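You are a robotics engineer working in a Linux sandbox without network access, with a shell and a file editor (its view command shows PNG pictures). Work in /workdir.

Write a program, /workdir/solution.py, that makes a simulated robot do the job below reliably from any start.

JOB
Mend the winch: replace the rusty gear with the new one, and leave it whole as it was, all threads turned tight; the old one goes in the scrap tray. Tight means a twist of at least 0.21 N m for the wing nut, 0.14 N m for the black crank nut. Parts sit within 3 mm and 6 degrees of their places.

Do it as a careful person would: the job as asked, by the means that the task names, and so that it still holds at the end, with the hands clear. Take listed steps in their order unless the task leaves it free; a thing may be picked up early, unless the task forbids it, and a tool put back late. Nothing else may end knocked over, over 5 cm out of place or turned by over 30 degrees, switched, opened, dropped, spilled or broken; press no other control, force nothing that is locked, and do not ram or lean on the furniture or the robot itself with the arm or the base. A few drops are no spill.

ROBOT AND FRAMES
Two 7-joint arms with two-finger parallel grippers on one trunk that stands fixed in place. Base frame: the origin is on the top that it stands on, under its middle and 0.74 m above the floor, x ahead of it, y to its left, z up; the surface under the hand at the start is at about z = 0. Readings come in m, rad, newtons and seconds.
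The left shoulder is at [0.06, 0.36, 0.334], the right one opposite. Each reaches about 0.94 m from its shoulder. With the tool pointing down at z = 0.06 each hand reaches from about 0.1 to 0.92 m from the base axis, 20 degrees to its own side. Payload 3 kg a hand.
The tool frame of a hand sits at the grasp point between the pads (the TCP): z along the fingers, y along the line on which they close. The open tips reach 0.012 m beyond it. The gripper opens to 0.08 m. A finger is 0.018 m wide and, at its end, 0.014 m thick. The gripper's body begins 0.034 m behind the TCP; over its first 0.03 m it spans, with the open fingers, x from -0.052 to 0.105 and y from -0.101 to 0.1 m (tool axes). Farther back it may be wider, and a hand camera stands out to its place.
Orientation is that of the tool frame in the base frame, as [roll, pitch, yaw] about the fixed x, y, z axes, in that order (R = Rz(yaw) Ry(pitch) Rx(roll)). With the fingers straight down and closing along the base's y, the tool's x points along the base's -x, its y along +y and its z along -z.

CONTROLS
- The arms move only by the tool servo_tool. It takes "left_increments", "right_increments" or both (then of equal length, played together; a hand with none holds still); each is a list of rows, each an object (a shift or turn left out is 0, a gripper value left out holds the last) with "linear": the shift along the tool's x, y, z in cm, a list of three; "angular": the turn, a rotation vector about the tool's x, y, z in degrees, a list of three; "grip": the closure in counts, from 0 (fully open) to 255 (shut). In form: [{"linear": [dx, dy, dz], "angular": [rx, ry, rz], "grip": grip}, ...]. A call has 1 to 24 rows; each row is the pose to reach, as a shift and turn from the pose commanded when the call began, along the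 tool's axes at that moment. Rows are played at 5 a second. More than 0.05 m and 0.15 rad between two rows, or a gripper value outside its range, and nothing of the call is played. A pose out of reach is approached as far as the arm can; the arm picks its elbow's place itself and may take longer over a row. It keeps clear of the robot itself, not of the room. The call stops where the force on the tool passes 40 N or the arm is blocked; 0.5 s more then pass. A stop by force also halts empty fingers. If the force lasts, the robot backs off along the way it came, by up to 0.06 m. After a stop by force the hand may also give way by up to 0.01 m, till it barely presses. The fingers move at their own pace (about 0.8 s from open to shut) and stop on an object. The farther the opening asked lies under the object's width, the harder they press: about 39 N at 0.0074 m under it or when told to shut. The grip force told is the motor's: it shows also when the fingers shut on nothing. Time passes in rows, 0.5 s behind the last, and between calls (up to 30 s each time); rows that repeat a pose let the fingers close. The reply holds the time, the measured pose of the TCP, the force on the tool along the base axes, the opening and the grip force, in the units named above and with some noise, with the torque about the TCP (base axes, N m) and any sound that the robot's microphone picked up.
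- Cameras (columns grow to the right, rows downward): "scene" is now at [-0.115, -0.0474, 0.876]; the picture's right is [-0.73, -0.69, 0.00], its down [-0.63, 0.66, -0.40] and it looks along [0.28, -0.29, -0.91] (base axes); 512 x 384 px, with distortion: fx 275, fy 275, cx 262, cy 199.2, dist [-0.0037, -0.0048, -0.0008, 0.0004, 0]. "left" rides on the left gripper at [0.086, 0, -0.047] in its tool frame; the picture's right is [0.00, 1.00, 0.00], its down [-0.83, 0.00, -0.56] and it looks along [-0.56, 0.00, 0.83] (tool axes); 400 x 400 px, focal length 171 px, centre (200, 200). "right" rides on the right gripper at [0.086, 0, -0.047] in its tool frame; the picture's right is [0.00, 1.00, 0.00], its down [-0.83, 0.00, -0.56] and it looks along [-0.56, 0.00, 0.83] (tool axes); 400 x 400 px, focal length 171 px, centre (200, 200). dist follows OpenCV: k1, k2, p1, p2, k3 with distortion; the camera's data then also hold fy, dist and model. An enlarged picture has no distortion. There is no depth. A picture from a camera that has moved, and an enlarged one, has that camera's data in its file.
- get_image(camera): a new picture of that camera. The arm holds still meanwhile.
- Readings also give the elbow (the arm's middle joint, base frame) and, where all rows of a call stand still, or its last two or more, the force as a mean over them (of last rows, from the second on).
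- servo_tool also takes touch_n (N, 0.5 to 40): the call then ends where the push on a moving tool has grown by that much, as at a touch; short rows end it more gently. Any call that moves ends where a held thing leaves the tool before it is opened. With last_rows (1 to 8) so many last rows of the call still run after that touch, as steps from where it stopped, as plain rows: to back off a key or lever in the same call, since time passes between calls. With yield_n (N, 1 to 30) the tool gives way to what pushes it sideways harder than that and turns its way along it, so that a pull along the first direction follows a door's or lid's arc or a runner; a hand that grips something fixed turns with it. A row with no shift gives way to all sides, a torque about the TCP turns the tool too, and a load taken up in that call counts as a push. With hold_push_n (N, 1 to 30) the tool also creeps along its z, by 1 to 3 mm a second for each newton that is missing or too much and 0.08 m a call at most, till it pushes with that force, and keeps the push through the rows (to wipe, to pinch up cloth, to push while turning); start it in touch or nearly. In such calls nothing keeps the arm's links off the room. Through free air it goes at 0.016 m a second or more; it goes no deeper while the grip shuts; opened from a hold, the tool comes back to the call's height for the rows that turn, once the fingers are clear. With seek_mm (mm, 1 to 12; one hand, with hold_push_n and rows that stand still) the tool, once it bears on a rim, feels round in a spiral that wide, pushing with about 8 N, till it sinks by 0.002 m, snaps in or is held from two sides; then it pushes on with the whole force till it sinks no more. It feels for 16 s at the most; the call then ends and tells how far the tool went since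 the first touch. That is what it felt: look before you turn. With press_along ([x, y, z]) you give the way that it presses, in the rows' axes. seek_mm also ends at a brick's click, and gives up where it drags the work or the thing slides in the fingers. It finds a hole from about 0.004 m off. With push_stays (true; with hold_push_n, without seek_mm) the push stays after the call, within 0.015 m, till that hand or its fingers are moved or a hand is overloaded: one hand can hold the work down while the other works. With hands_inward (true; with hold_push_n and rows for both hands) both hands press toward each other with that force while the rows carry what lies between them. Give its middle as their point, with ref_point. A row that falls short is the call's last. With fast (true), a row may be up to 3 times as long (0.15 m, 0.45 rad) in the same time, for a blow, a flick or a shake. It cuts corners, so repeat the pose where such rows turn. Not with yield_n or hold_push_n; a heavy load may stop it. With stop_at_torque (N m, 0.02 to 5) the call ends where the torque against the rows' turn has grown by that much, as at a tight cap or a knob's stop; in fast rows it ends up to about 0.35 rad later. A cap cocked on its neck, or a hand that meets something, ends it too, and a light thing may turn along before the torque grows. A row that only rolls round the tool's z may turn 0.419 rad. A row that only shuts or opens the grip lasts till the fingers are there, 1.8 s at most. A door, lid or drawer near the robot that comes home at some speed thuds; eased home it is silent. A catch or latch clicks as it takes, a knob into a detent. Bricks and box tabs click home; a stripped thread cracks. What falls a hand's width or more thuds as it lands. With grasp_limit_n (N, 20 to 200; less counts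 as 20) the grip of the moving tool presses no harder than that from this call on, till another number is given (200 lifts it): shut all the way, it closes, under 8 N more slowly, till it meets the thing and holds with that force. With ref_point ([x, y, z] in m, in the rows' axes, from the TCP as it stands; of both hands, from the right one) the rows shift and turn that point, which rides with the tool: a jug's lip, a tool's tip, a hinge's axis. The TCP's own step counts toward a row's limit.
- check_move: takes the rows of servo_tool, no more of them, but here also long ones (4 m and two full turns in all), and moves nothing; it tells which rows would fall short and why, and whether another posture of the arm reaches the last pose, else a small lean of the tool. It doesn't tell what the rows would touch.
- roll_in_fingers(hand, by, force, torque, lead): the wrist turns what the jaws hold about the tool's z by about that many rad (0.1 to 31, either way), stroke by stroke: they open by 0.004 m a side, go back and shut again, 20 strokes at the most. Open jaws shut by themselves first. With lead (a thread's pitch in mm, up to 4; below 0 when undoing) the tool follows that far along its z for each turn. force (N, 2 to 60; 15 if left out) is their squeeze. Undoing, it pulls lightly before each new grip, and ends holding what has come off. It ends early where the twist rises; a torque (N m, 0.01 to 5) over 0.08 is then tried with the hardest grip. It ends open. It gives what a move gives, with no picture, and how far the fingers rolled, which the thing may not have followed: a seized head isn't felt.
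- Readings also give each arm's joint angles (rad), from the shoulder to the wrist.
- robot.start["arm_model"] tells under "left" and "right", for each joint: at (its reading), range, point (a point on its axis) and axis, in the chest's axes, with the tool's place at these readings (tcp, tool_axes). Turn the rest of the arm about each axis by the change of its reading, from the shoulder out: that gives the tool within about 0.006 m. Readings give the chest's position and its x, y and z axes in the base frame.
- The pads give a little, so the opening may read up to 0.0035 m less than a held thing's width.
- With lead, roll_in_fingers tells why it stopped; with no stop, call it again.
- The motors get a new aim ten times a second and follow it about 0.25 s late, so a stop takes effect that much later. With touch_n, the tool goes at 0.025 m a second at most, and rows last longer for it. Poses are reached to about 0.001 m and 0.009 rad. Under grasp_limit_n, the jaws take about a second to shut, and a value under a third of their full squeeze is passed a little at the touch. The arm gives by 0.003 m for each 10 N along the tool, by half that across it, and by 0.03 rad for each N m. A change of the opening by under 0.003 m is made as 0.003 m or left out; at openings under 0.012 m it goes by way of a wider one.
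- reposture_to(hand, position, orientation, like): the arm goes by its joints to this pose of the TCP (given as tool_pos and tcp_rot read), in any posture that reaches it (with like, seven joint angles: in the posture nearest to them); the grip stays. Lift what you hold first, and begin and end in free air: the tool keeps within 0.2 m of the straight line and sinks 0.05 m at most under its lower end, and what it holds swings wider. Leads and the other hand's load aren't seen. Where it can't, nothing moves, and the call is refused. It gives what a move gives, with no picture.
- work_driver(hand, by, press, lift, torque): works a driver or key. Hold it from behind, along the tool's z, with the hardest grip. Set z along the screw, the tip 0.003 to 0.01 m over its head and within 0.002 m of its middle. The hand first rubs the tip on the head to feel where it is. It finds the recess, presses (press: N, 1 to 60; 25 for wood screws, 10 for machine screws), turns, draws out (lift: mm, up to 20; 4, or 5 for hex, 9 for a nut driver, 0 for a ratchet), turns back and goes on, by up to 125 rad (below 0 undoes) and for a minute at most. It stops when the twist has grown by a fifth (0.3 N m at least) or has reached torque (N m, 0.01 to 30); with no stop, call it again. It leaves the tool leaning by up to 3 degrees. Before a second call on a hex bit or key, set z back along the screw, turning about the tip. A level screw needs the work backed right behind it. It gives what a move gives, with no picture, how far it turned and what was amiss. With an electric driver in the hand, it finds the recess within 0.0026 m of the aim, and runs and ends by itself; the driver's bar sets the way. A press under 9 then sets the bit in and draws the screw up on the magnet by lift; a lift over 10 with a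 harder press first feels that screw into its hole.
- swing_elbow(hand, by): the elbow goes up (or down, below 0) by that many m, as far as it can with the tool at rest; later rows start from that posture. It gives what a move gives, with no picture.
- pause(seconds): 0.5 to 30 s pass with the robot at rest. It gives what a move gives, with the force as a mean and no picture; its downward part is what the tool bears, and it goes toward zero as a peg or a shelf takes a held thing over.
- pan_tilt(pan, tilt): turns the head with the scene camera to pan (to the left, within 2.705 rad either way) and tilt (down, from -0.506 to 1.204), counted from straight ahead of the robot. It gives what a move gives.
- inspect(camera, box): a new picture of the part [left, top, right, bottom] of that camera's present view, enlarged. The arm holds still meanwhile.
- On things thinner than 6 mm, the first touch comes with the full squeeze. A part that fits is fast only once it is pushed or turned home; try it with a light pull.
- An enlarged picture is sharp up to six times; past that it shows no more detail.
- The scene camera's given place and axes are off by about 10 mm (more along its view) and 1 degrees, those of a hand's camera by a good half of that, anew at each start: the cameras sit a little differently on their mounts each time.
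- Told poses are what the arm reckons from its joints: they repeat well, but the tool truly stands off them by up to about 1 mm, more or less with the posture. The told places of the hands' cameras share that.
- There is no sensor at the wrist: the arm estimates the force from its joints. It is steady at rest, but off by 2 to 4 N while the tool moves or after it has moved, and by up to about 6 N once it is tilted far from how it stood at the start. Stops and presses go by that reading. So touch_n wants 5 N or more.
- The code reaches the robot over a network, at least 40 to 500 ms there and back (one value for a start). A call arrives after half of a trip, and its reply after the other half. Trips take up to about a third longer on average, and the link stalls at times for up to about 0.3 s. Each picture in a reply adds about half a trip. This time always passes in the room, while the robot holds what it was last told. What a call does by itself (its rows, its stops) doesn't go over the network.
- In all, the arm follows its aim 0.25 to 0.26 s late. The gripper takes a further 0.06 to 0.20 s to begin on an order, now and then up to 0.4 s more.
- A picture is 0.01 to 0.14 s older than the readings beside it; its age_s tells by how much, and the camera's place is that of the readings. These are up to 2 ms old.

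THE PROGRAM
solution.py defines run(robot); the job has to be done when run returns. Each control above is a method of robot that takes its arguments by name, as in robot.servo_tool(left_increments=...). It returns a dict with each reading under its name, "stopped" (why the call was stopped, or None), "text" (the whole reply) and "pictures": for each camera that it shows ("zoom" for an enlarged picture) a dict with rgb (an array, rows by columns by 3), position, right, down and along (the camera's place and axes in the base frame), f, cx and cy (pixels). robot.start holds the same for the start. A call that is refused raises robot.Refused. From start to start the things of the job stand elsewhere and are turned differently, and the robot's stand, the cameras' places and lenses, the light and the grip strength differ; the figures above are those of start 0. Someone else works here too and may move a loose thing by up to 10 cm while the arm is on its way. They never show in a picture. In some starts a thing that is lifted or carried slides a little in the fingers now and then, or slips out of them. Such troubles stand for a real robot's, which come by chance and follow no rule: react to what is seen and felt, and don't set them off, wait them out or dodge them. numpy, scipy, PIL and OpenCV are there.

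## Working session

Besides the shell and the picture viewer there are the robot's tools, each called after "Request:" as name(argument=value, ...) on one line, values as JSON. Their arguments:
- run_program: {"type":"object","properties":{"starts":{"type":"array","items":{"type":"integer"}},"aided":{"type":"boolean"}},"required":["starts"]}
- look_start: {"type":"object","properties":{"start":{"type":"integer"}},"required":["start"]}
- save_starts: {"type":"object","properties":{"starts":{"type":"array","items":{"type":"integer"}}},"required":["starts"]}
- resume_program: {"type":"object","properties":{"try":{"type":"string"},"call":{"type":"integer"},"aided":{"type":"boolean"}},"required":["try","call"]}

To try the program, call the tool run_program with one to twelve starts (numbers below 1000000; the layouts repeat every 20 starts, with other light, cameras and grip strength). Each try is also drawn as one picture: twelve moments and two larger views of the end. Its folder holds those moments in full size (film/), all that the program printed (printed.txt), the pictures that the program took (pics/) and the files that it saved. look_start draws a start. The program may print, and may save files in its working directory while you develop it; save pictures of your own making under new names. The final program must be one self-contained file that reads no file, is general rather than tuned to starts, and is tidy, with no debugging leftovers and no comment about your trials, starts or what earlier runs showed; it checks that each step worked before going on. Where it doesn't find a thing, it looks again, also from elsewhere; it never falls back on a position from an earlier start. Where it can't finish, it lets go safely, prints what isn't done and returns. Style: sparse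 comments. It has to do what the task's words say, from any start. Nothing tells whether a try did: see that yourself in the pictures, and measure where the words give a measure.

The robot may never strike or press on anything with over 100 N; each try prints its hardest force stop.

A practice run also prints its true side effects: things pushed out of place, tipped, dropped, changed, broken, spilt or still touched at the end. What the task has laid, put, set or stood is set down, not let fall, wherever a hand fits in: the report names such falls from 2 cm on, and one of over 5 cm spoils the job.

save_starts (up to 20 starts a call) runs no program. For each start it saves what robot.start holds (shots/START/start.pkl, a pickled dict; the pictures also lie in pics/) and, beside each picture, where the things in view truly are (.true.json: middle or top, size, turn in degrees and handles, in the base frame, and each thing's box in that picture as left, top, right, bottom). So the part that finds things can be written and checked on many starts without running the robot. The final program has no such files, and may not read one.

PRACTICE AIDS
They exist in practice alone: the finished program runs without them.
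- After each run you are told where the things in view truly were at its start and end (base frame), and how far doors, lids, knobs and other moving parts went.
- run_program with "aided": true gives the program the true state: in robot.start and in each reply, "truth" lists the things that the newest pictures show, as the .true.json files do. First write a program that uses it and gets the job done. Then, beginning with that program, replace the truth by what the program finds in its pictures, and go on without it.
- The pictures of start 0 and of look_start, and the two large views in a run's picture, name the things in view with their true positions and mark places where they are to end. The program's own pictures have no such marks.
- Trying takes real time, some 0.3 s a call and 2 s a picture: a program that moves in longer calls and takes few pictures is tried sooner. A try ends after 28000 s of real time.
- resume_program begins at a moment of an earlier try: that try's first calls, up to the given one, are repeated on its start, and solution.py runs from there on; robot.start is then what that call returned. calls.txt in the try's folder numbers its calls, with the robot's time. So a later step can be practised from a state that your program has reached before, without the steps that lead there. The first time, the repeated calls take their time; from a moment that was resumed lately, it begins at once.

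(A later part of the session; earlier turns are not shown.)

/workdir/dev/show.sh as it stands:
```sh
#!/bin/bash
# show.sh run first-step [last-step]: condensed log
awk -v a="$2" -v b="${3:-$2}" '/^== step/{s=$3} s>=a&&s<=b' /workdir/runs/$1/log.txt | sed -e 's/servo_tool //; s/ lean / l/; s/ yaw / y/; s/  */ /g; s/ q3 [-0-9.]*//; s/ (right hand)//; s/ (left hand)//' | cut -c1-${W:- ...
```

```bash
cd /workdir; W=150 dev/show.sh 025_start12 10 15 | grep -v "^ T " | awk 'NR<=62 || /twist|STOP|==|!!|wiggle|SLID/' | head -130
```

```text
== step 10 put_on new gear after call 239
 > choose new gear 
 plan ('right', '[0.0 0.0 85.0] y30.0 l0.0', '[245.7 -15.9 12.0] yaw 103.7 lean 0.0')
 > grasp right new gear 
 #240 right=1 t488 [356.3 -458.8 134.8] y33.7 l0.1 f[-1. 1. -1.] tq -0.26 w 35.0 q7 -1.13
 #241 right=8 t490 [396.0 -228.8 134.4] y59.2 l0.2 f[-0. -1. 0.] tq -0.05 w 35.0 q7 -0.88
 #242 swing_elbow hand=right by=0.2 t491 [395.9 -228.9 134.3] y59.1 l0.0 f[-0. -1. -0.] tq -0.07 w 35.0 q7 -0.89
 #244 inspect camer=right box=[142, 135, 265, 258]
 match n228 [396.9 -225.3 -0.0] y33.9 l0.0 q 0.68 (0.1s)
 #245 right=1 t493 [396.2 -226.0 134.3] y63.8 l0.0 f[-0. -1. 0.] tq -0.18 w 35.0 q7 -0.95
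 #246 right=10 touch=8 t496 [396.1 -226.0 84.4] y63.7 l0.0 f[1. 1. 2.] tq -0.15 w 35.0 q7 -0.55
 #247 right=1 t497 [396.2 -225.9 84.3] y63.7 l0.0 f[1. 1. 3.] tq -0.16 w 17.0 q7 -0.55
 > lift right new gear
 #248 right=3 touch=12 t498 [395.6 -226.5 96.7] y63.7 l0.0 f[ 0. 2. -3.] tq -0.32 w 17.0 q7 -0.70
 > align new gear 0.0990
 #249 right=12 t501 [246.7 -15.6 216.8] y133.6 l0.3 f[-2. -1. -2.] tq -0.35 w 17.0 q7 -1.63
 #250 swing_elbow hand=right by=0.2 t502 [246.8 -15.9 216.1] y133.5 l0.2 f[-1. 0. -2.] tq -0.28 w 17.0 q7 -1.47
 #252 inspect camer=right box=[116, 63, 289, 236]
 match n564 [238.5 12.3 -0.0] y-76.0 l0.0 q 0.77 (0.1s)
 #253 right=1 t504 [246.8 -15.9 216.3] y133.5 l0.3 f[-0. 0. -2.] tq -0.27 w 17.0 q7 -1.47
 #254 swing_elbow hand=right by=0.2 t505 [246.7 -15.8 216.2] y133.5 l0.2 f[-0. 1. -1.] tq -0.25 w 17.0 q7 -1.34
 > trace_held right
 #256 inspect camer=right box=[120, 155, 292, 327]
 nominal q 0.75 [246.7 -15.4 132.0] y103.4 l0.5
 match n228 [246.5 -15.2 132.1] y103.4 l0.2 q 0.77 (0.1s)
 hold [-0.8 -0.4 84.3] y30.0 l0.0 slid False change [ 0. -0. 0.] [0. 0. 0.] world [246.6 -15.3 132.0] yaw 103.5 lean 0.2
 #257 right=3 touch=6 t508 [246.6 -16.6 204.0] y133.5 l0.3 f[-1. 0. 0.] tq 0.02 w 17.0 q7 -1.33
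 #258 right=3 touch=6 t509 [246.5 -16.1 194.3] y133.5 l0.3 f[1. 2. 1.] tq -0.25 w 17.0 q7 -1.33
 #259 right=21 touch=6 t514 [246.2 -16.7 96.3] y133.5 l0.3 f[-1. 0. 0.] tq -0.13 w 17.0 q7 -1.19 STOP row 21: touch; line
 #260 right=1 t515 [246.3 -16.7 96.3] y133.5 l0.3 f[-1. 1. 2.] tq -0.14 w 35.0 q7 -1.19
 #261 right=1 t516 [245.3 -16.7 126.4] y133.5 l0.3 f[0. 3. 0.] tq -0.15 w 35.0 q7 -1.26
== step 11 put_on cover plate after call 261
 > choose cover plate 
 plan ('right', '[-30.0 0.0 15.5] y180.0 l0.0', '[238.5 12.3 54.0] yaw -76.0 lean 0.0')
 > grasp right cover plate 
 #262 right=1 t517 [245.3 -16.8 134.6] y133.5 l0.3 f[-0. 3. 1.] tq -0.25 w 35.0 q7 -1.28
 #263 right=9 t519 [305.3 234.4 133.7] y149.3 l0.2 f[-1. -1. 0.] tq -0.18 w 69.8 q7 -1.28
 #265 inspect camer=right box=[87, 0, 316, 229]
 match n1074 [330.4 220.1 0.0] y-30.1 l0.0 q 0.83 (0.4s)
 #266 right=1 t521 [305.4 234.9 134.5] y149.7 l0.2 f[-1. 0. -0.] tq -0.22 w 69.8 q7 -1.28
 #267 right=4 t523 [304.4 235.4 40.4] y149.7 l0.2 f[0. 1. 1.] tq -0.04 w 69.8 q7 -1.25
 #269 inspect camer=right box=[36, 0, 374, 338]
 match n1074 [330.1 220.3 0.1] y-30.0 l0.0 q 0.87 (0.4s)
 #270 right=1 t525 [304.5 235.1 40.5] y149.7 l0.2 f[-0. 1. 1.] tq -0.04 w 69.8 q7 -1.25
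 #271 right=6 touch=8 t527 [304.6 235.3 14.9] y149.7 l0.2 f[-0. -0. 3.] tq 0.13 w 69.8 q7 -1.24
 #272 right=1 t528 [304.6 235.2 15.0] y149.8 l0.2 f[-1. -1. 3.] tq 0.04 w 51.8 q7 -1.24
 > lift right cover plate
 #273 right=3 touch=12 t529 [304.4 234.5 26.5] y149.7 l0.3 f[ 0. 1. -4.] tq -0.18 w 51.8 q7 -1.25
 > align cover plate 0.0570
 #274 right=9 t532 [328.1 64.3 148.0] y103.7 l0.2 f[-0. 2. -3.] tq -0.18 w 51.8 q7 -0.76
 #276 inspect camer=right box=[148, 0, 400, 252]
 match n792 [238.4 12.1 -0.0] y-76.1 l0.0 q 0.79 (0.2s)
 #277 right=4 t534 [230.6 41.1 148.3] y103.9 l0.2 f[ 1. 2. -4.] tq -0.12 w 51.8 q7 -0.64
 > trace_held right
 #279 inspect camer=right box=[0, 0, 400, 400]
 nominal q 0.82 [238.2 12.2 133.2] y-76.1 l0.2
 match n1074 [238.2 12.1 133.2] y-76.1 l0.2 q 0.82 (0.2s)
 hold [-29.5 -0.0 15.0] y180.0 l0.2 slid False change [ 0. -0. 0.] [0. 0. 0.] world [238.1 12.6 133.1] yaw -76.1 lean 0.1
 #280 right=3 touch=6 t537 [230.5 40.7 135.6] y103.8 l0.2 f[-0. 1. -1.] tq -0.13 w 51.8 q7 -0.63
 #281 right=3 touch=6 t538 [231.2 40.7 126.0] y103.8 l0.2 f[-2. 3. -1.] tq -0.02 w 51.8 q7 -0.61
 #282 right=13 touch=6 t542 [231.4 40.9 68.7] y103.9 l0.1 f[ 1. 1. -1.] tq -0.17 w 51.8 q7 -0.54 STOP row 13: touch; line
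 #283 right=1 t543 [231.4 40.9 68.8] y103.9 l0.1 f[1. 1. 2.] tq -0.13 w 69.8 q7 -0.54
== step 12 screw_on wing nut after call 284
 #308 right=3 touch=5 t571 [219.7 85.5 89.0] y-155.0 l0.3 f[-0. 3. 1.] tq -0.15 w 2.5 q7 -2.10 STOP row 3: touch; line
 #313 right=10 stop_=0.294 t582 [220.4 85.6 88.1] y160.5 l0.0 f[-1. 1. 3.] tq -0.10 w 2.5 q7 -1.41 STOP row 3: the torque grew by the amount asked; th
 > twist wing nut
 twist -0.03 at 1935
 #341 right=24 stop_=0.344 t674 [220.9 85.3 81.7] y169.1 l0.1 f[-1. 2. 1.] tq 0.04 w 2.5 q7 -1.84 STOP row 23: the torque grew by the amount asked; th
 > twist wing nut
 twist 0.16 at -36
 #346 right=24 stop_=0.394 t681 [220.9 85.3 81.6] y158.7 l0.1 f[-1. 1. 2.] tq 0.22 w 2.5 q7 -1.67 STOP row 8: the torque grew by the amount asked; the
 > twist wing nut
 twist 0.29 at -46
 #351 right=24 stop_=0.444 t689 [220.9 85.3 81.6] y144.8 l0.1 f[-2. 1. 2.] tq 0.39 w 4.7 q7 -1.45 STOP row 10: the torque grew by the amount asked; th
 > twist wing nut
 twist 0.49 at -60
== step 13 screw_on wing nut after call 355
 #376 right=3 touch=5 t713 [255.4 -63.1 87.9] y-169.5 l0.1 f[ 1. -1. 4.] tq 0.02 w 2.8 q7 -2.37 STOP row 3: touch; line
 #393 right=10 stop_=0.294 t769 [257.3 -63.3 83.9] y114.8 l0.0 f[1. 2. 3.] tq 0.02 w 2.8 q7 -1.61 STOP row 5: the torque grew by the amount asked; the
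 > twist wing nut
 twist -0.02 at 823
 #409 right=24 stop_=0.344 t818 [257.8 -63.2 81.9] y156.3 l0.5 f[-0. 1. 2.] tq 0.38 w 3.1 q7 -2.17 STOP row 23: the torque grew by the amount asked; t
 > twist wing nut
 twist 0.39 at -35
== step 14 put_on crank after call 413
 #437 right=7 touch=6 t850 [245.1 -17.2 118.3] y102.9 l0.1 f[-1. 0. 2.] tq -0.18 w 32.5 q7 -0.71 STOP row 5: touch; line
 SLID? winch crank [-1. 1. -1.1] tilt 3 vs 0.1
 > wiggle crank 0.0006
 SLID? winch crank [-1.2 0. -1.5] tilt 3 vs 0.3
 SLID? winch crank [-1.2 1. -2.2] tilt 3 vs 0.2
 #440 right=2 touch=6 t857 [245.0 -16.5 102.3] y102.8 l0.3 f[-0. 0. 1.] tq -0.11 w 32.5 q7 -0.83 STOP row 2: touch; line
== step 15 screw_on black nut after call 442
 #453 right=6 touch=8 t869 [370.2 -61.2 35.2] y89.6 l0.5 f[ 0. 1. -0.] tq -0.12 w 39.4 q7 -1.38 STOP row 3: touch; line
!! the fingers came down on something beside the black nut
 #465 right=6 touch=8 t880 [370.1 -60.8 35.7] y89.6 l0.4 f[-0. 3. 2.] tq 0.02 w 39.4 q7 -1.41 STOP row 3: touch; line
!! the fingers came down on something beside the black nut
 #477 right=6 touch=8 t891 [370.7 -60.4 35.2] y89.6 l0.4 f[-0. 1. 2.] tq -0.21 w 39.4 q7 -1.42 STOP row 3: touch; line
!! the fingers came down on something beside the black nut
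!! Not done: too many setbacks
!! steps 15
```

```bash
cd /workdir; ctx() { W=175 dev/show.sh $1 1 20 | grep -v "^ T " | grep -B$3 -A$4 -m$5 "$2"; echo; }; ctx 025_start10 "missed the cover" 16 1 1;  ctx 025_start5 "met something on" 10 1 1; ctx 025_start16 "passed its limit" 6 5 2; ctx 025_start12 "passed its limit" 5 1 1
```

```text
== step 11 put_on cover plate after call 271
 > choose cover plate 
 plan ('right', '[-30.0 0.0 15.5] y180.0 l0.0', '[341.0 50.6 54.0] yaw -21.2 lean 0.0')
 > grasp right cover plate 
 #272 right=1 t574 [368.4 40.8 134.7] y68.1 l0.5 f[-0. 1. -1.] tq 0.01 w 34.9 q7 -0.21
 #273 right=8 t577 [395.3 246.2 134.6] y120.2 l0.2 f[ 0. -1. -2.] tq 0.09 w 69.9 q7 -0.85
 #275 inspect camer=right box=[76, 0, 319, 243]
 match n1074 [410.3 220.3 0.0] y-60.0 l0.0 q 0.92 (0.3s)
 #276 right=1 t579 [395.2 245.9 134.8] y120.0 l0.1 f[ 1. -1. -2.] tq 0.12 w 69.9 q7 -0.84
 #277 right=4 t581 [395.3 247.0 41.0] y120.1 l0.1 f[ 0. -1. -2.] tq -0.02 w 69.9 q7 -0.81
 #279 inspect camer=right box=[11, 0, 385, 374]
 match n1074 [418.9 228.2 -0.0] y-68.7 l0.0 q 0.16 (0.3s)
 match n1074 [417.1 248.5 0.0] y121.7 l0.0 q 0.55 (1.1s)
 #280 right=24 t589 [432.7 223.0 40.8] y-58.4 l0.3 f[ 1. -0. -2.] tq 0.05 w 69.9 q7 1.85
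 #281 right=6 touch=8 t591 [432.7 223.2 15.5] y-58.1 l0.3 f[-0. -0. -1.] tq 0.03 w 69.9 q7 1.85
 #282 right=1 t593 [432.7 223.2 15.7] y-58.1 l0.3 f[-1. -1. -0.] tq 0.07 w 45.8 q7 1.85
!! the fingers missed the cover plate
 > recover

 > choose wing nut 
 plan ('right', '[0.0 0.0 24.0] y180.0 l0.0', '[343.1 271.7 58.0] yaw -94.8 lean 0.0')
 > grasp right wing nut 
 #272 right=2 t547 [339.7 226.5 134.4] y85.1 l2.1 f[ 1. -0. -2.] tq -0.03 w 69.7 q7 -0.19
 #273 right=13 t550 [229.9 161.1 134.7] y-180.0 l0.2 f[2. 0. 0.] tq -0.07 w 13.9 q7 -1.58
 #274 swing_elbow hand=right by=0.2 t551 [230.0 161.0 134.7] y-179.8 l0.1 f[-0. -0. -1.] tq 0.02 w 13.9 q7 -1.67
 #276 inspect camer=right box=[160, 146, 230, 216]
 match n298 [229.6 160.7 0.0] y-0.9 l0.0 q 0.77 (0.1s)
 #277 right=1 t553 [229.9 161.1 134.6] y179.1 l0.1 f[ 1. -2. -1.] tq 0.15 w 13.9 q7 -1.65
 #278 right=3 t555 [228.9 161.2 50.4] y179.2 l0.3 f[ 1. -0. -0.] tq 0.12 w 13.9 q7 -1.53 STOP row 3: the force on the tool passed its limit at 40 N (the readings are from afte
!! the right arm met something on its way
 > recover

 #330 left_=24 stop_=0.344 t774 [342.7 138.1 83.7] y-155.6 l0.1 f[ 5. -8. -0.] tq 0.38 w 3.1 q7 -1.26
 #331 left_=10 stop_=0.344 t779 [342.3 137.1 83.7] y-170.5 l0.3 f[ 1. -1. 1.] tq 0.46 w 3.1 q7 -1.49 STOP row 10: the torque grew by the amount asked; the commanded pose is no
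 > twist wing nut
 #333 left_=1 t782 [339.6 135.5 84.6] y-171.2 l0.4 f[-7. -2. 5.] tq 0.18 w 8.2 q7 -1.50
 twist 0.19 at -177
 #335 left_=1 t784 [340.3 135.7 84.8] y-170.9 l0.3 f[-5. -1. 5.] tq 0.33 w 4.7 q7 -1.50
 #336 left_=14 t788 [341.8 139.4 89.2] y9.6 l0.3 f[-0. 1. 2.] tq 0.13 w 14.4 q7 1.05 STOP row 13: the force on the tool passed its limit at 76 N (the readings are from after t
!! the fingers missed the wing nut
 > recover
 #337 left_=1 t789 [341.8 139.4 89.2] y9.1 l0.3 f[-0. -0. 1.] tq 0.06 w 20.3 q7 1.04
 #338 left_=2 t791 [341.4 139.2 134.8] y9.0 l0.4 f[ 0. -2. 0.] tq 0.01 w 20.3 q7 0.43
 > grasp left wing nut 
--
 #398 left_=10 stop_=0.294 t912 [268.6 8.6 84.1] y165.3 l0.1 f[-3. 4. 3.] tq 0.05 w 2.3 q7 -1.60
 #399 left_=14 t917 [269.8 8.0 84.7] y-14.0 l0.4 f[1. 2. 0.] tq 0.00 w 2.3 q7 1.14
 #400 left_=10 stop_=0.294 t920 [268.9 8.3 84.0] y165.4 l0.3 f[-4. 6. 2.] tq 0.03 w 2.3 q7 -1.59
 #401 left_=14 t924 [270.1 7.9 83.8] y-14.3 l0.3 f[1. 1. 2.] tq -0.04 w 2.3 q7 1.13
 #402 left_=10 stop_=0.294 t928 [268.4 8.7 83.1] y165.8 l0.2 f[-5. 3. 0.] tq 0.13 w 2.3 q7 -1.59
 #403 left_=14 t933 [269.8 8.3 83.8] y-14.0 l0.2 f[1. 3. 1.] tq -0.08 w 2.3 q7 1.14
 #404 left_=10 stop_=0.294 t936 [268.4 7.9 83.2] y-143.5 l0.4 f[-0. -0. 1.] tq 0.07 w 2.3 q7 -0.80 STOP row 9: the force on the tool passed its limit at 40 N (the readings are
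 > twist wing nut
 #406 left_=1 t939 [268.4 7.9 83.2] y-143.3 l0.4 f[1. 2. 2.] tq 0.01 w 7.0 q7 -0.79
 twist 0.04 at 231
 #408 left_=1 t941 [268.4 7.9 83.2] y-143.3 l0.4 f[0. 2. 3.] tq 0.01 w 2.3 q7 -0.79
 #409 left_=3 stop_=0.344 t943 [268.4 8.9 83.3] y165.9 l0.3 f[-5. 5. 6.] tq 0.08 w 2.3 q7 -1.60

 #110 right=14 t226 [258.8 -59.0 83.0] y11.7 l0.3 f[1. 1. 0.] tq 0.05 w 2.5 q7 1.00
 #111 right=10 t229 [257.4 -59.3 83.4] y-167.8 l0.3 f[-3. -0. 2.] tq -0.12 w 2.5 q7 -1.67
 #112 right=14 t233 [259.1 -59.2 83.4] y11.6 l0.1 f[-1. -1. 1.] tq -0.07 w 2.8 q7 1.04
 #113 right=10 t236 [257.3 -59.6 84.1] y-167.8 l0.3 f[-6. -0. 0.] tq -0.04 w 2.8 q7 -1.57
 #114 right=14 t240 [258.8 -59.6 83.6] y11.5 l0.2 f[-1. 0. 3.] tq 0.01 w 2.5 q7 1.10
 #115 right=10 t242 [258.3 -59.4 83.9] y131.5 l0.2 f[-0. -1. 1.] tq 0.00 w 2.5 q7 -0.61 STOP row 8: the force on the tool passed its limit at 41 N (the readings are from after
!! the hand was stopped on the wing nut
```

```bash
cd /workdir; W=150 dev/show.sh 025_start21 15 15 | grep -v "^ T " | cut -c1-125 | awk 'NR>14 && NR<45 || NR>56' | head -90
```

```text
 match n132 [309.9 -80.6 0.0] y-119.9 l0.0 q 0.80 (0.0s)
 #513 left_=1 t1018 [310.8 -80.6 40.4] y-120.3 l0.1 f[ 0. -0. -0.] tq -0.07 w 39.4 q7 -0.66
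 #514 left_=6 touch=8 t1020 [310.8 -81.0 15.6] y-120.3 l0.1 f[ 0. -2. 0.] tq -0.09 w 39.4 q7 -0.62
 #515 left_=1 t1021 [310.8 -81.0 15.7] y-120.3 l0.1 f[ 0. -2. 1.] tq -0.09 w 28.5 q7 -0.62
 > lift left black nut
 #516 left_=3 touch=12 t1023 [310.5 -81.1 27.4] y-120.3 l0.1 f[ 0. 0. -1.] tq -0.21 w 28.5 q7 -0.64
 > align black nut 0.0115
 #517 left_=3 t1024 [310.9 -80.1 100.6] y-120.2 l0.1 f[-0. -1. 1.] tq -0.13 w 28.5 q7 -0.76
 #518 left_=13 t1027 [284.1 -232.7 149.5] y-25.0 l0.3 f[ 2. -1. -0.] tq -0.17 w 28.5 q7 0.90
 #520 inspect camer=left box=[62, 0, 400, 338]
 match n2902 [268.8 -209.1 -0.0] y-57.7 l0.0 q 0.61 (0.3s)
 #521 left_=1 t1030 [284.0 -232.8 149.4] y-24.7 l0.0 f[-0. -1. 1.] tq -0.10 w 28.5 q7 0.90
 > trace_held left
 #523 inspect camer=left box=[123, 196, 282, 355]
 nominal q 0.91 [284.0 -232.8 133.7] y-24.7 l0.1
 match n132 [283.9 -232.7 133.8] y-24.7 l0.1 q 0.91 (0.1s)
 hold [-0.1 0.0 15.7] y-0.0 l0.0 slid False change [ 0. -0. 0.] [0. 0. 0.] world [284.0 -232.8 133.7] yaw -24.7 lean 0.0
 #524 left_=3 touch=6 t1033 [283.4 -233.2 137.6] y-24.7 l0.0 f[ 2. -1. 1.] tq -0.07 w 28.5 q7 0.91
 #525 left_=3 touch=6 t1035 [284.0 -233.6 127.1] y-24.7 l0.0 f[-0. -1. 2.] tq -0.11 w 28.5 q7 0.92
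 #526 left_=3 touch=5 t1036 [284.5 -233.4 123.0] y-24.7 l0.0 f[1. 0. 0.] tq -0.06 w 28.5 q7 0.92 STOP row 3: touch; line
 #527 left_=17 t1040 [284.3 -233.4 122.4] y155.0 l0.2 f[-2. 4. 5.] tq -0.15 w 28.5 q7 -1.94
 #528 left_=2 t1041 [284.3 -233.4 122.4] y155.1 l0.2 f[-2. 1. -6.] tq -0.18 w 28.5 q7 -1.94
 #529 left_=1 t1042 [284.3 -233.4 122.4] y155.1 l0.2 f[-4. 6. 3.] tq -0.18 w 28.5 q7 -1.94
 #530 left_=14 t1046 [285.1 -233.7 122.8] y-24.6 l0.1 f[ 0. -3. -1.] tq -0.16 w 28.5 q7 0.91
 #531 left_=10 stop_=0.196 t1050 [283.7 -233.2 122.2] y155.0 l0.1 f[-1. 1. 2.] tq 0.11 w 28.5 q7 -1.95
 #532 left_=14 t1054 [284.7 -233.7 122.4] y-24.8 l0.4 f[ 0. -1. -0.] tq -0.11 w 28.5 q7 0.90
 #533 left_=10 stop_=0.196 t1057 [284.3 -233.3 121.7] y155.2 l0.1 f[-1. -1. 1.] tq -0.12 w 28.5 q7 -1.94
 #534 left_=14 t1062 [285.0 -233.7 121.7] y-24.7 l0.4 f[ 0. -0. 1.] tq -0.05 w 28.5 q7 0.91
 #535 left_=10 stop_=0.196 t1064 [283.9 -233.3 121.2] y155.2 l0.3 f[-3. 0. 2.] tq -0.03 w 28.5 q7 -1.94
 #536 left_=14 t1068 [284.5 -233.3 120.8] y-24.6 l0.4 f[ 0. -0. 2.] tq -0.15 w 28.5 q7 0.90
 #549 left_=1 t1110 [284.5 -233.3 117.0] y-71.8 l0.1 f[ 0. -1. 0.] tq -0.14 w 33.5 q7 0.17
 twist -0.03 at 492
 #551 left_=1 t1112 [284.5 -233.4 117.0] y-71.8 l0.1 f[ 0. -1. 0.] tq -0.15 w 28.5 q7 0.17
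 #552 left_=8 stop_=0.246 t1116 [284.5 -233.4 116.6] y155.5 l0.2 f[ 2. -1. 0.] tq -0.10 w 28.9 q7 -1.93
 #553 left_=14 t1120 [284.8 -233.6 116.8] y-24.0 l0.1 f[1. 0. 1.] tq -0.05 w 28.9 q7 0.92
 #554 left_=10 stop_=0.246 t1122 [284.1 -233.1 116.1] y155.8 l0.1 f[-0. 0. 0.] tq -0.05 w 28.9 q7 -1.93
 #555 left_=14 t1127 [284.1 -233.2 116.0] y-24.1 l0.2 f[1. 1. 1.] tq -0.08 w 28.9 q7 0.91
 #556 left_=9 stop_=0.246 t1129 [284.8 -233.4 115.1] y172.8 l0.3 f[2. 3. 0.] tq 0.01 w 28.9 q7 -1.64
 #557 left_=11 stop_=0.246 t1133 [284.7 -233.4 115.1] y162.1 l0.1 f[1. 1. 0.] tq -0.18 w 28.9 q7 -1.82 STOP row 8: the torque
 > twist black nut
 #559 left_=1 t1136 [284.7 -233.4 115.0] y162.4 l0.1 f[ 0. -1. 0.] tq -0.05 w 33.5 q7 -1.81
 twist -0.14 at 6
 #561 left_=1 t1138 [284.7 -233.4 115.1] y162.3 l0.1 f[-0. -1. 0.] tq -0.07 w 28.9 q7 -1.81
 #562 left_=4 stop_=0.296 t1140 [284.7 -233.4 115.0] y158.1 l0.1 f[ 0. -1. 1.] tq -0.06 w 28.9 q7 -1.88 STOP row 4: the torqu
 > twist black nut
 #564 left_=1 t1142 [284.6 -233.4 115.0] y158.1 l0.1 f[-0. -2. 0.] tq 0.00 w 33.5 q7 -1.88
 twist -0.07 at 2
 #566 left_=1 t1145 [284.7 -233.4 115.0] y158.1 l0.1 f[-0. -2. 0.] tq -0.01 w 28.9 q7 -1.88
 #567 left_=14 t1149 [284.7 -233.5 115.3] y-21.6 l0.2 f[0. 2. 2.] tq 0.01 w 28.9 q7 0.96
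 #568 left_=24 stop_=0.346 t1150 [284.7 -233.5 115.2] y-24.5 l0.2 f[-0. 1. 0.] tq 0.04 w 28.5 q7 0.91 STOP row 3: the torque 
 > twist black nut
 #570 left_=1 t1153 [284.8 -233.5 115.2] y-24.5 l0.2 f[-0. 1. 0.] tq -0.02 w 33.5 q7 0.91
 twist 0.03 at -0
 #572 left_=1 t1155 [284.8 -233.5 115.2] y-24.6 l0.2 f[-0. 0. 0.] tq -0.02 w 28.5 q7 0.91
 #573 left_=24 stop_=0.396 t1157 [284.9 -233.6 115.2] y-25.6 l0.1 f[ 0. -0. 0.] tq -0.20 w 28.5 q7 0.90 STOP row 3: the torqu
 > twist black nut
 #575 left_=1 t1159 [284.9 -233.6 115.1] y-25.6 l0.1 f[-0. -0. 0.] tq -0.05 w 33.5 q7 0.90
 twist -0.14 at -1
 #577 left_=1 t1162 [285.0 -233.6 115.1] y-25.6 l0.1 f[-0. -0. -0.] tq -0.05 w 28.5 q7 0.90
 #578 left_=24 stop_=0.446 t1165 [284.8 -233.6 115.1] y-34.8 l0.1 f[ 0. -0. 1.] tq -0.16 w 28.5 q7 0.75 STOP row 7: the torqu
 > twist black nut
 #580 left_=1 t1168 [284.7 -233.6 115.0] y-34.7 l0.1 f[0. 0. 0.] tq -0.07 w 33.1 q7 0.75
 twist -0.15 at -11
 #582 left_=1 t1170 [284.8 -233.6 115.0] y-34.7 l0.1 f[0. 0. 1.] tq -0.05 w 28.5 q7 0.75
 #583 left_=24 stop_=0.496 t1172 [284.4 -233.4 115.1] y-36.8 l0.1 f[0. 1. 0.] tq -0.26 w 28.5 q7 0.72 STOP row 3: the torque 
 > twist black nut
 #585 left_=1 t1174 [284.4 -233.4 115.0] y-36.8 l0.1 f[-0. 1. 0.] tq -0.22 w 33.5 q7 0.72
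 twist -0.07 at -13
 #587 left_=1 t1176 [284.4 -233.4 115.0] y-36.8 l0.1 f[0. 1. 0.] tq -0.22 w 28.5 q7 0.72
 #588 left_=24 stop_=0.546 t1177 [284.3 -233.3 115.0] y-37.8 l0.1 f[-1. 1. 1.] tq -0.16 w 28.5 q7 0.70 STOP row 3: the torque
 > twist black nut
 #590 left_=1 t1180 [284.4 -233.3 114.9] y-37.8 l0.1 f[-0. 0. 1.] tq -0.14 w 33.5 q7 0.70
 twist -0.05 at -14
 #592 left_=1 t1182 [284.4 -233.3 114.9] y-37.8 l0.1 f[-0. 0. 1.] tq -0.13 w 28.5 q7 0.70
 #593 left_=24 stop_=0.596 t1183 [284.0 -233.3 114.9] y-39.4 l0.2 f[-1. 1. -0.] tq -0.09 w 28.5 q7 0.68 STOP row 3: the torqu
 > twist black nut
 #595 left_=1 t1186 [284.1 -233.3 114.9] y-39.3 l0.2 f[-0. -0. -0.] tq -0.06 w 33.5 q7 0.68
 twist -0.01 at -15
 #597 left_=1 t1188 [284.1 -233.2 114.9] y-39.2 l0.2 f[-0. -0. 0.] tq -0.02 w 28.5 q7 0.68
 #598 left_=24 stop_=0.646 t1195 [284.4 -233.6 115.1] y-71.4 l0.2 f[0. 0. 1.] tq -0.04 w 28.5 q7 0.18 STOP row 20: the torque
 > twist black nut
 #600 left_=1 t1197 [284.4 -233.7 115.1] y-71.3 l0.2 f[0. 0. 1.] tq -0.04 w 33.1 q7 0.18
 twist 0.00 at -47
 #602 left_=1 t1200 [284.4 -233.7 115.1] y-71.3 l0.2 f[0. 0. 1.] tq -0.04 w 28.5 q7 0.18
 #603 left_=24 stop_=0.696 t1201 [284.4 -233.7 115.1] y-72.1 l0.2 f[ 1. -0. 1.] tq -0.16 w 28.5 q7 0.17 STOP row 3: the torqu
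 > twist black nut
 #605 left_=1 t1203 [284.4 -233.7 115.0] y-72.1 l0.2 f[ 0. -0. 1.] tq -0.13 w 33.1 q7 0.17
 twist -0.03 at -48
 #607 left_=1 t1206 [284.4 -233.7 115.0] y-72.1 l0.2 f[ 0. -1. 1.] tq -0.14 w 28.5 q7 0.17
 #608 left_=24 stop_=0.746 t1214 [284.3 -233.9 115.2] y-112.7 l0.3 f[-1. -0. -0.] tq 0.28 w 28.9 q7 -0.48
```

```bash
cd /workdir; grep -h -o "| .*" runs/025_*/log.txt | sed 's/[0-9.]\+/N/g' | sort | uniq -c | sort -rn | head; W=150 dev/show.sh 025_start21 15 15 | grep -v "^ T " | cut -c1-125 | tail -52 | grep "stop_\|twist -\?0" ; for s in 16 21 23; do W=150 dev/show.sh 025_start$s 12 13 | grep "twist -\?0" | tr '\n' ';'; echo; done; grep -h "reconciled\|mount" runs/025_*/log.txt
```

```text
 #598 left_=24 stop_=0.646 t1195 [284.4 -233.6 115.1] y-71.4 l0.2 f[0. 0. 1.] tq -0.04 w 28.5 q7 0.18 STOP row 20: the torque
 twist 0.00 at -47
 #603 left_=24 stop_=0.696 t1201 [284.4 -233.7 115.1] y-72.1 l0.2 f[ 1. -0. 1.] tq -0.16 w 28.5 q7 0.17 STOP row 3: the torqu
 twist -0.03 at -48
 #608 left_=24 stop_=0.746 t1214 [284.3 -233.9 115.2] y-112.7 l0.3 f[-1. -0. -0.] tq 0.28 w 28.9 q7 -0.48
 #609 left_=24 stop_=0.746 t1220 [284.3 -233.6 115.2] y-154.5 l0.2 f[-2. 0. 2.] tq 0.05 w 28.5 q7 -1.14
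 #610 left_=24 stop_=0.746 t1227 [284.8 -233.5 115.2] y164.7 l0.0 f[-0. -1. 1.] tq 0.11 w 28.9 q7 -1.78
 #611 left_=5 stop_=0.746 t1228 [284.9 -233.5 115.2] y156.3 l0.0 f[-2. 0. 1.] tq 0.22 w 28.9 q7 -1.92
 #613 left_=24 stop_=0.746 t1241 [284.5 -233.6 115.6] y-65.0 l0.1 f[0. 0. 1.] tq 0.00 w 28.5 q7 0.27
 #614 left_=24 stop_=0.746 t1248 [284.2 -234.0 115.4] y-106.0 l0.1 f[ 0. -0. -1.] tq 0.27 w 28.9 q7 -0.37
 #615 left_=24 stop_=0.746 t1254 [284.2 -233.5 115.4] y-147.1 l0.2 f[-1. 1. 0.] tq 0.13 w 29.3 q7 -1.02
 #616 left_=24 stop_=0.746 t1261 [284.0 -233.4 116.0] y171.9 l0.1 f[2. 0. 4.] tq 0.36 w 29.3 q7 -1.67
 #617 left_=9 stop_=0.746 t1263 [284.5 -233.6 116.0] y156.3 l0.3 f[ 0. -0. 4.] tq 0.16 w 28.5 q7 -1.92
 #619 left_=24 stop_=0.746 t1271 [284.7 -233.9 116.3] y-36.9 l0.2 f[ 0. -0. 1.] tq 0.01 w 28.1 q7 0.71 STOP row 9: the torque
 twist 0.05 at -373
 #624 left_=24 stop_=0.796 t1284 [284.4 -232.7 116.0] y-76.5 l0.0 f[0. 0. 3.] tq 0.61 w 28.5 q7 0.09
 #625 left_=24 stop_=0.796 t1289 [284.1 -234.0 116.2] y-117.9 l0.2 f[-1. -2. 3.] tq 0.42 w 28.5 q7 -0.56
 #626 left_=24 stop_=0.796 t1294 [284.1 -233.6 116.2] y-159.1 l0.1 f[ 0. -1. 2.] tq 0.22 w 28.1 q7 -1.22
 #627 left_=24 stop_=0.796 t1301 [284.5 -233.5 116.1] y159.6 l0.0 f[-0. -0. 3.] tq 0.20 w 28.5 q7 -1.87
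 #629 left_=24 stop_=0.796 t1314 [284.3 -233.5 115.5] y-61.5 l0.1 f[-0. -0. 1.] tq 0.08 w 28.9 q7 0.32
 #630 left_=24 stop_=0.796 t1321 [284.2 -233.8 115.5] y-102.5 l0.1 f[ 0. -0. 1.] tq 0.34 w 28.9 q7 -0.32
 #631 left_=24 stop_=0.796 t1326 [284.4 -233.3 115.5] y-143.8 l0.2 f[-1. 1. 2.] tq 0.27 w 29.3 q7 -0.97
 #632 left_=24 stop_=0.796 t1332 [283.8 -233.4 115.3] y175.5 l0.3 f[ 2. 2. -1.] tq 0.24 w 29.3 q7 -1.62
 #633 left_=11 stop_=0.796 t1335 [284.2 -233.4 115.5] y156.2 l0.1 f[-1. 1. -0.] tq 0.05 w 28.5 q7 -1.93
 #635 left_=24 stop_=0.796 t1348 [284.2 -232.9 116.6] y-64.9 l0.1 f[ 1. -2. 2.] tq 0.07 w 28.5 q7 0.27
 #636 left_=24 stop_=0.796 t1356 [284.3 -233.6 116.4] y-106.2 l0.1 f[-1. -1. 3.] tq 0.22 w 28.9 q7 -0.39
 #637 left_=24 stop_=0.796 t1362 [284.1 -233.5 116.4] y-147.0 l0.0 f[-1. -0. 3.] tq 0.26 w 29.3 q7 -1.03
 #638 left_=24 stop_=0.796 t1368 [283.8 -233.4 116.3] y172.0 l0.0 f[-2. -1. 3.] tq 0.34 w 28.9 q7 -1.68
 #639 left_=9 stop_=0.796 t1370 [283.8 -233.2 116.3] y156.3 l0.0 f[0. 2. 4.] tq 0.13 w 28.5 q7 -1.93
 #641 left_=24 stop_=0.796 t1381 [284.3 -233.3 116.4] y-64.9 l0.1 f[ 0. -2. 4.] tq -0.06 w 28.5 q7 0.26
 #642 left_=24 stop_=0.796 t1389 [284.3 -233.7 116.3] y-105.9 l0.2 f[ 0. -2. 3.] tq 0.21 w 28.9 q7 -0.38
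 #643 left_=24 stop_=0.796 t1396 [284.2 -233.5 116.4] y-146.9 l0.1 f[-1. -1. 4.] tq 0.33 w 29.3 q7 -1.03
 #644 left_=24 stop_=0.796 t1402 [284.6 -233.5 116.3] y171.9 l0.1 f[ 1. -3. 3.] tq 0.29 w 28.9 q7 -1.68
 #645 left_=9 stop_=0.796 t1405 [283.5 -233.1 116.2] y156.3 l0.1 f[-2. 1. 4.] tq 0.24 w 28.5 q7 -1.93
 twist 0.21 at -122; twist 0.19 at -177; twist 0.18 at -178; twist 0.32 at -179; twist 0.04 at 231; twist 0.05 at -16; twist 0.12 at -19; twist 0.31 at -24;
 twist 0.18 at -20; twist 0.08 at -21; twist 0.21 at -25; twist 0.57 at -49; twist 0.13 at -22; twist 0.20 at -25; twist 0.18 at -31; twist 0.23 at -33; twist 0.31 at -34;
 twist -0.08 at -13; twist 0.12 at -17; twist 0.02 at -23; twist -0.03 at -25; twist 0.16 at -29; twist 0.11 at -40; twist 0.24 at -41; twist 0.82 at -70; twist 0.10 at -18; twist 0.17 at -23; twist -0.06 at -32; twist 0.20 at -33; twist 0.24 at -35; twist 0.44 at -47;
     reconciled [340.9 50.7 0.7] yaw -21.0 lean 0.1 ['0.78/0.87', '0.80/0.90', '0.78/0.86']
     mount [ 0.5  -7.74  5.99  4.22  3.61  0.84] [340.9 50.7 0.0] yaw -21.0 lean 0.0
     reconciled [239.3 14.5 0.3] yaw -75.4 lean 0.0 ['0.82/0.95', '0.70/0.97', '0.77/0.92']
     mount [-1.41  4.05 -1.3  -9.11 -4.2  12.67] [239.3 14.5 0.0] yaw -75.4 lean 0.0
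  #313 servo_tool right=10 stop_=0.294 t582 [220.4 85.6 88.1] yaw 160.5 lean 0.0 f[-1.  1.  3.] tq -0.10 w 2.5 q3 0.34 q7 -1.41 STOP row 3 (right hand): the torque grew by the amount asked; the commanded pose is now the measured one
  #341 servo_tool right=24 stop_=0.344 t674 [220.9 85.3 81.7] yaw 169.1 lean 0.1 f[-1.  2.  1.] tq 0.04 w 2.5 q3 -0.22 q7 -1.84 STOP row 23 (right hand): the torque grew by the amount asked; the commanded pose is now the measured one
  #346 servo_tool right=24 stop_=0.394 t681 [220.9 85.3 81.6] yaw 158.7 lean 0.1 f[-1.  1.  2.] tq 0.22 w 2.5 q3 -0.24 q7 -1.67 STOP row 8 (right hand): the torque grew by the amount asked; the commanded pose is now the measured one
  #351 servo_tool right=24 stop_=0.444 t689 [220.9 85.3 81.6] yaw 144.8 lean 0.1 f[-2.  1.  2.] tq 0.39 w 4.7 q3 -0.27 q7 -1.45 STOP row 10 (right hand): the torque grew by the amount asked; the commanded pose is now the measured one
  #393 servo_tool right=10 stop_=0.294 t769 [257.3 -63.3 83.9] yaw 114.8 lean 0.0 f[1. 2. 3.] tq 0.02 w 2.8 q3 -1.24 q7 -1.61 STOP row 5 (right hand): the torque grew by the amount asked; the commanded pose is now the measured one
  #409 servo_tool right=24 stop_=0.344 t818 [257.8 -63.2 81.9] yaw 156.3 lean 0.5 f[-0.  1.  2.] tq 0.38 w 3.1 q3 -1.12 q7 -2.17 STOP row 23 (right hand): the torque grew by the amount asked; the commanded pose is now the measured one
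     reconciled [305.6 73.7 0.5] yaw -117.7 lean 0.1 ['0.78/0.86', '0.79/0.93', '0.82/0.93']
     mount [ 1.7  -1.16  3.58  0.29  1.31 -1.89] [305.6 73.7 0.0] yaw -117.7 lean 0.0
  #325 servo_tool left_=24 stop_=0.294 t761 [340.1 141.3 83.1] yaw -115.4 lean 0.4 f[-0. -1. -1.] tq 0.25 w 2.3 q3 1.29 q7 -0.65 STOP row 24 (left hand): the torque grew by the amount asked; the commanded pose is now the measured one
  #331 servo_tool left_=10 stop_=0.344 t779 [342.3 137.1 83.7] yaw -170.5 lean 0.3 f[ 1. -1.  1.] tq 0.46 w 3.1 q3 1.33 q7 -1.49 STOP row 10 (left hand): the torque grew by the amount asked; the commanded pose is now the measured one
  #346 servo_tool left_=24 stop_=0.294 t804 [340.1 142.3 81.9] yaw 46.6 lean 0.1 f[-2.  0.  5.] tq 0.32 w 2.3 q3 0.97 q7 1.75 STOP row 3 (left hand): the torque grew by the amount asked; the commanded pose is now the measured one
  #351 servo_tool left_=24 stop_=0.344 t811 [340.2 142.4 81.8] yaw 45.6 lean 0.2 f[ 2. -0.  1.] tq 0.31 w 2.3 q3 0.97 q7 1.73 STOP row 3 (left hand): the torque grew by the amount asked; the commanded pose is now the measured one
  #414 servo_tool left_=24 stop_=0.344 t962 [270.2 8.2 81.8] yaw -29.9 lean 0.1 f[1. 2. 1.] tq 0.07 w 2.3 q3 0.78 q7 0.90 STOP row 11 (left hand): the torque grew by the amount asked; the commanded pose is now the measured one
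  #419 servo_tool left_=24 stop_=0.394 t969 [270.2 8.2 81.8] yaw -33.2 lean 0.2 f[ 0.  2. -0.] tq 0.08 w 2.3 q3 0.79 q7 0.84 STOP row 3 (left hand): the torque grew by the amount asked; the commanded pose is now the measured one
  #424 servo_tool left_=24 stop_=0.444 t976 [270.2 8.2 81.7] yaw -38.2 lean 0.2 f[ 2. -0.  0.] tq 0.43 w 2.3 q3 0.81 q7 0.77 STOP row 4 (left hand): the torque grew by the amount asked; the commanded pose is now the measured one
     reconciled [269.1 -208.8 0.4] yaw -58.0 lean 0.1 ['0.69/0.86', '0.74/0.85', '0.74/0.75']
     mount [-1.55  1.53 12.4  -1.91  2.15  4.06] [269.1 -208.8 0.0] yaw -58.0 lean 0.0
  #379 servo_tool left_=24 stop_=0.294 t784 [229.4 -145.2 81.7] yaw -46.2 lean 0.2 f[ 1. -2.  1.] tq 0.18 w 2.7 q3 0.29 q7 0.61 STOP row 13 (left hand): the torque grew by the amount asked; the commanded pose is now the measured one
  #384 servo_tool left_=24 stop_=0.344 t790 [229.4 -145.2 81.6] yaw -47.8 lean 0.3 f[ 1. -3. -0.] tq 0.16 w 2.7 q3 0.30 q7 0.59 STOP row 3 (left hand): the torque grew by the amount asked; the commanded pose is now the measured one
  #389 servo_tool left_=24 stop_=0.394 t796 [229.4 -145.3 81.6] yaw -51.1 lean 0.5 f[ 0. -1.  0.] tq 0.31 w 2.7 q3 0.31 q7 0.53 STOP row 3 (left hand): the torque grew by the amount asked; the commanded pose is now the measured one
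  #394 servo_tool left_=24 stop_=0.444 t808 [229.4 -145.6 81.4] yaw -75.6 lean 0.4 f[-0.  0.  1.] tq 0.54 w 5.1 q3 0.39 q7 0.15 STOP row 17 (left hand): the torque grew by the amount asked; the commanded pose is now the measured one
  #449 servo_tool left_=24 stop_=0.294 t938 [309.2 -272.4 82.5] yaw -45.3 lean 0.1 f[ 0. -1.  0.] tq 0.13 w 2.3 q3 0.31 q7 0.58 STOP row 15 (left hand): the torque grew by the amount asked; the commanded pose is now the measured one
  #454 servo_tool left_=24 stop_=0.344 t945 [309.2 -272.4 82.4] yaw -48.1 lean 0.4 f[-1.  0. -1.] tq 0.19 w 2.3 q3 0.32 q7 0.54 STOP row 3 (left hand): the torque grew by the amount asked; the commanded pose is now the measured one
  #459 servo_tool left_=24 stop_=0.394 t952 [309.3 -272.4 82.3] yaw -54.7 lean 0.3 f[3. 1. 0.] tq 0.10 w 2.3 q3 0.34 q7 0.43 STOP row 6 (left hand): the torque grew by the amount asked; the commanded pose is now the measured one
  #464 servo_tool left_=24 stop_=0.444 t958 [309.3 -272.4 82.3] yaw -56.6 lean 0.3 f[ 1. -2.  0.] tq 0.13 w 2.3 q3 0.34 q7 0.41 STOP row 3 (left hand): the torque grew by the amount asked; the commanded pose is now the measured one
  #469 servo_tool left_=24 stop_=0.494 t964 [309.3 -272.5 82.3] yaw -57.8 lean 0.4 f[ 1. -2.  1.] tq 0.25 w 2.3 q3 0.35 q7 0.39 STOP row 3 (left hand): the torque grew by the amount asked; the commanded pose is now the measured one
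  #547 servo_tool left_=10 stop_=0.196 t1108 [284.5 -233.4 117.1] yaw -71.8 lean 0.1 f[-0. -1.  0.] tq -0.15 w 28.9 q3 0.42 q7 0.17 STOP row 4 (left hand): the torque grew by the amount asked; the commanded pose is now the measured one
  #557 servo_tool left_=11 stop_=0.246 t1133 [284.7 -233.4 115.1] yaw 162.1 lean 0.1 f[1. 1. 0.] tq -0.18 w 28.9 q3 0.79 q7 -1.82 STOP row 8 (left hand): the torque grew by the amount asked; the commanded pose is now the measured one
  #562 servo_tool left_=4 stop_=0.296 t1140 [284.7 -233.4 115.0] yaw 158.1 lean 0.1 f[ 0. -1.  1.] tq -0.06 w 28.9 q3 0.80 q7 -1.88 STOP row 4 (left hand): the torque grew by the amount asked; the commanded pose is now the measured one
  #568 servo_tool left_=24 stop_=0.346 t1150 [284.7 -233.5 115.2] yaw -24.5 lean 0.2 f[-0.  1.  0.] tq 0.04 w 28.5 q3 0.26 q7 0.91 STOP row 3 (left hand): the torque grew by the amount asked; the commanded pose is now the measured one
  #573 servo_tool left_=24 stop_=0.396 t1157 [284.9 -233.6 115.2] yaw -25.6 lean 0.1 f[ 0. -0.  0.] tq -0.20 w 28.5 q3 0.26 q7 0.90 STOP row 3 (left hand): the torque grew by the amount asked; the commanded pose is now the measured one
  #578 servo_tool left_=24 stop_=0.446 t1165 [284.8 -233.6 115.1] yaw -34.8 lean 0.1 f[ 0. -0.  1.] tq -0.16 w 28.5 q3 0.29 q7 0.75 STOP row 7 (left hand): the torque grew by the amount asked; the commanded pose is now the measured one
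  #583 servo_tool left_=24 stop_=0.496 t1172 [284.4 -233.4 115.1] yaw -36.8 lean 0.1 f[0. 1. 0.] tq -0.26 w 28.5 q3 0.30 q7 0.72 STOP row 3 (left hand): the torque grew by the amount asked; the commanded pose is now the measured one
  #588 servo_tool left_=24 stop_=0.546 t1177 [284.3 -233.3 115.0] yaw -37.8 lean 0.1 f[-1.  1.  1.] tq -0.16 w 28.5 q3 0.30 q7 0.70 STOP row 3 (left hand): the torque grew by the amount asked; the commanded pose is now the measured one
  #593 servo_tool left_=24 stop_=0.596 t1183 [284.0 -233.3 114.9] yaw -39.4 lean 0.2 f[-1.  1. -0.] tq -0.09 w 28.5 q3 0.30 q7 0.68 STOP row 3 (left hand): the torque grew by the amount asked; the commanded pose is now the measured one
  #598 servo_tool left_=24 stop_=0.646 t1195 [284.4 -233.6 115.1] yaw -71.4 lean 0.2 f[0. 0. 1.] tq -0.04 w 28.5 q3 0.41 q7 0.18 STOP row 20 (left hand): the torque grew by the amount asked; the commanded pose is now the measured one
  #603 servo_tool left_=24 stop_=0.696 t1201 [284.4 -233.7 115.1] yaw -72.1 lean 0.2 f[ 1. -0.  1.] tq -0.16 w 28.5 q3 0.41 q7 0.17 STOP row 3 (left hand): the torque grew by the amount asked; the commanded pose is now the measured one
  #619 servo_tool left_=24 stop_=0.746 t1271 [284.7 -233.9 116.3] yaw -36.9 lean 0.2 f[ 0. -0.  1.] tq 0.01 w 28.1 q3 0.28 q7 0.71 STOP row 9 (left hand): the torque grew by the amount asked; the commanded pose is now the measured one
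     reconciled [304.4 137.1 -0.0] yaw -24.9 lean 0.1 ['0.71/0.89', '0.77/0.96', '0.75/0.94']
     mount [ 1.28 -0.12 -4.33  3.8   2.46  9.48] [304.4 137.1 -0.0] yaw -24.9 lean 0.0
  #332 servo_tool right=24 stop_=0.294 t665 [234.5 168.7 82.3] yaw -166.5 lean 0.1 f[-1.  1.  1.] tq -0.10 w 2.2 q3 -0.05 q7 -2.16 STOP row 9 (right hand): the torque grew by the amount asked; the commanded pose is now the measured one
  #337 servo_tool right=24 stop_=0.344 t671 [234.5 168.8 82.2] yaw -169.8 lean 0.3 f[ 1.  0. -0.] tq 0.05 w 2.2 q3 -0.06 q7 -2.10 STOP row 3 (right hand): the torque grew by the amount asked; the commanded pose is now the measured one
  #342 servo_tool right=24 stop_=0.394 t678 [234.5 168.9 82.2] yaw -176.4 lean 0.1 f[1. 0. 1.] tq 0.04 w 2.2 q3 -0.07 q7 -2.00 STOP row 6 (right hand): the torque grew by the amount asked; the commanded pose is now the measured one
  #347 servo_tool right=24 stop_=0.444 t683 [234.5 168.9 82.1] yaw -177.8 lean 0.3 f[1. 1. 0.] tq -0.04 w 2.2 q3 -0.08 q7 -1.97 STOP row 3 (right hand): the torque grew by the amount asked; the commanded pose is now the measured one
  #352 servo_tool right=24 stop_=0.494 t689 [234.6 168.9 82.0] yaw 177.9 lean 0.1 f[ 0.  1. -0.] tq 0.14 w 2.2 q3 -0.08 q7 -1.91 STOP row 4 (right hand): the torque grew by the amount asked; the commanded pose is now the measured one
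  #357 servo_tool right=24 stop_=0.544 t698 [234.7 169.0 82.0] yaw 166.6 lean 0.3 f[0. 0. 0.] tq 0.12 w 2.2 q3 -0.11 q7 -1.72 STOP row 9 (right hand): the torque grew by the amount asked; the commanded pose is now the measured one
  #362 servo_tool right=24 stop_=0.594 t703 [234.7 168.9 81.9] yaw 165.6 lean 0.2 f[ 0.  1. -1.] tq 0.35 w 2.2 q3 -0.11 q7 -1.71 STOP row 3 (right hand): the torque grew by the amount asked; the commanded pose is now the measured one
  #367 servo_tool right=24 stop_=0.644 t714 [234.9 169.0 81.8] yaw 136.4 lean 0.2 f[ 1. -0.  0.] tq 0.70 w 6.1 q3 -0.18 q7 -1.24 STOP row 19 (right hand): the torque grew by the amount asked; the commanded pose is now the measured one
  #422 servo_tool right=24 stop_=0.294 t835 [372.3 103.8 82.3] yaw 173.4 lean 0.4 f[ 0. -1.  0.] tq 0.02 w 2.2 q3 -0.31 q7 -2.23 STOP row 12 (right hand): the torque grew by the amount asked; the commanded pose is now the measured one
  #427 servo_tool right=24 stop_=0.344 t842 [372.3 103.8 82.2] yaw 167.9 lean 0.3 f[1. 1. 0.] tq 0.12 w 2.2 q3 -0.32 q7 -2.14 STOP row 5 (right hand): the torque grew by the amount asked; the commanded pose is now the measured one
  #432 servo_tool right=24 stop_=0.394 t849 [372.3 103.8 82.2] yaw 158.8 lean 0.3 f[0. 2. 0.] tq 0.05 w 2.2 q3 -0.34 q7 -1.99 STOP row 8 (right hand): the torque grew by the amount asked; the commanded pose is now the measured one
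  #437 servo_tool right=24 stop_=0.444 t854 [372.3 103.8 82.2] yaw 157.8 lean 0.2 f[ 0.  1. -1.] tq 0.23 w 2.2 q3 -0.34 q7 -1.98 STOP row 3 (right hand): the torque grew by the amount asked; the commanded pose is now the measured one
  #442 servo_tool right=24 stop_=0.494 t860 [372.4 103.8 82.1] yaw 156.3 lean 0.4 f[ 0.  1. -0.] tq 0.20 w 2.2 q3 -0.34 q7 -1.95 STOP row 3 (right hand): the torque grew by the amount asked; the commanded pose is now the measured one
  #447 servo_tool right=24 stop_=0.544 t868 [372.3 103.7 82.1] yaw 143.9 lean 0.4 f[1. 0. 1.] tq 0.45 w 2.6 q3 -0.36 q7 -1.75 STOP row 10 (right hand): the torque grew by the amount asked; the commanded pose is now the measured one
     reconciled [336.8 196.0 0.4] yaw -94.8 lean 0.1 ['0.79/0.90', '0.74/0.94', '0.76/0.95']
     mount [  4.78  -2.31 -11.58   5.23   6.33  -8.91] [336.8 196.0 0.0] yaw -94.8 lean 0.0
```

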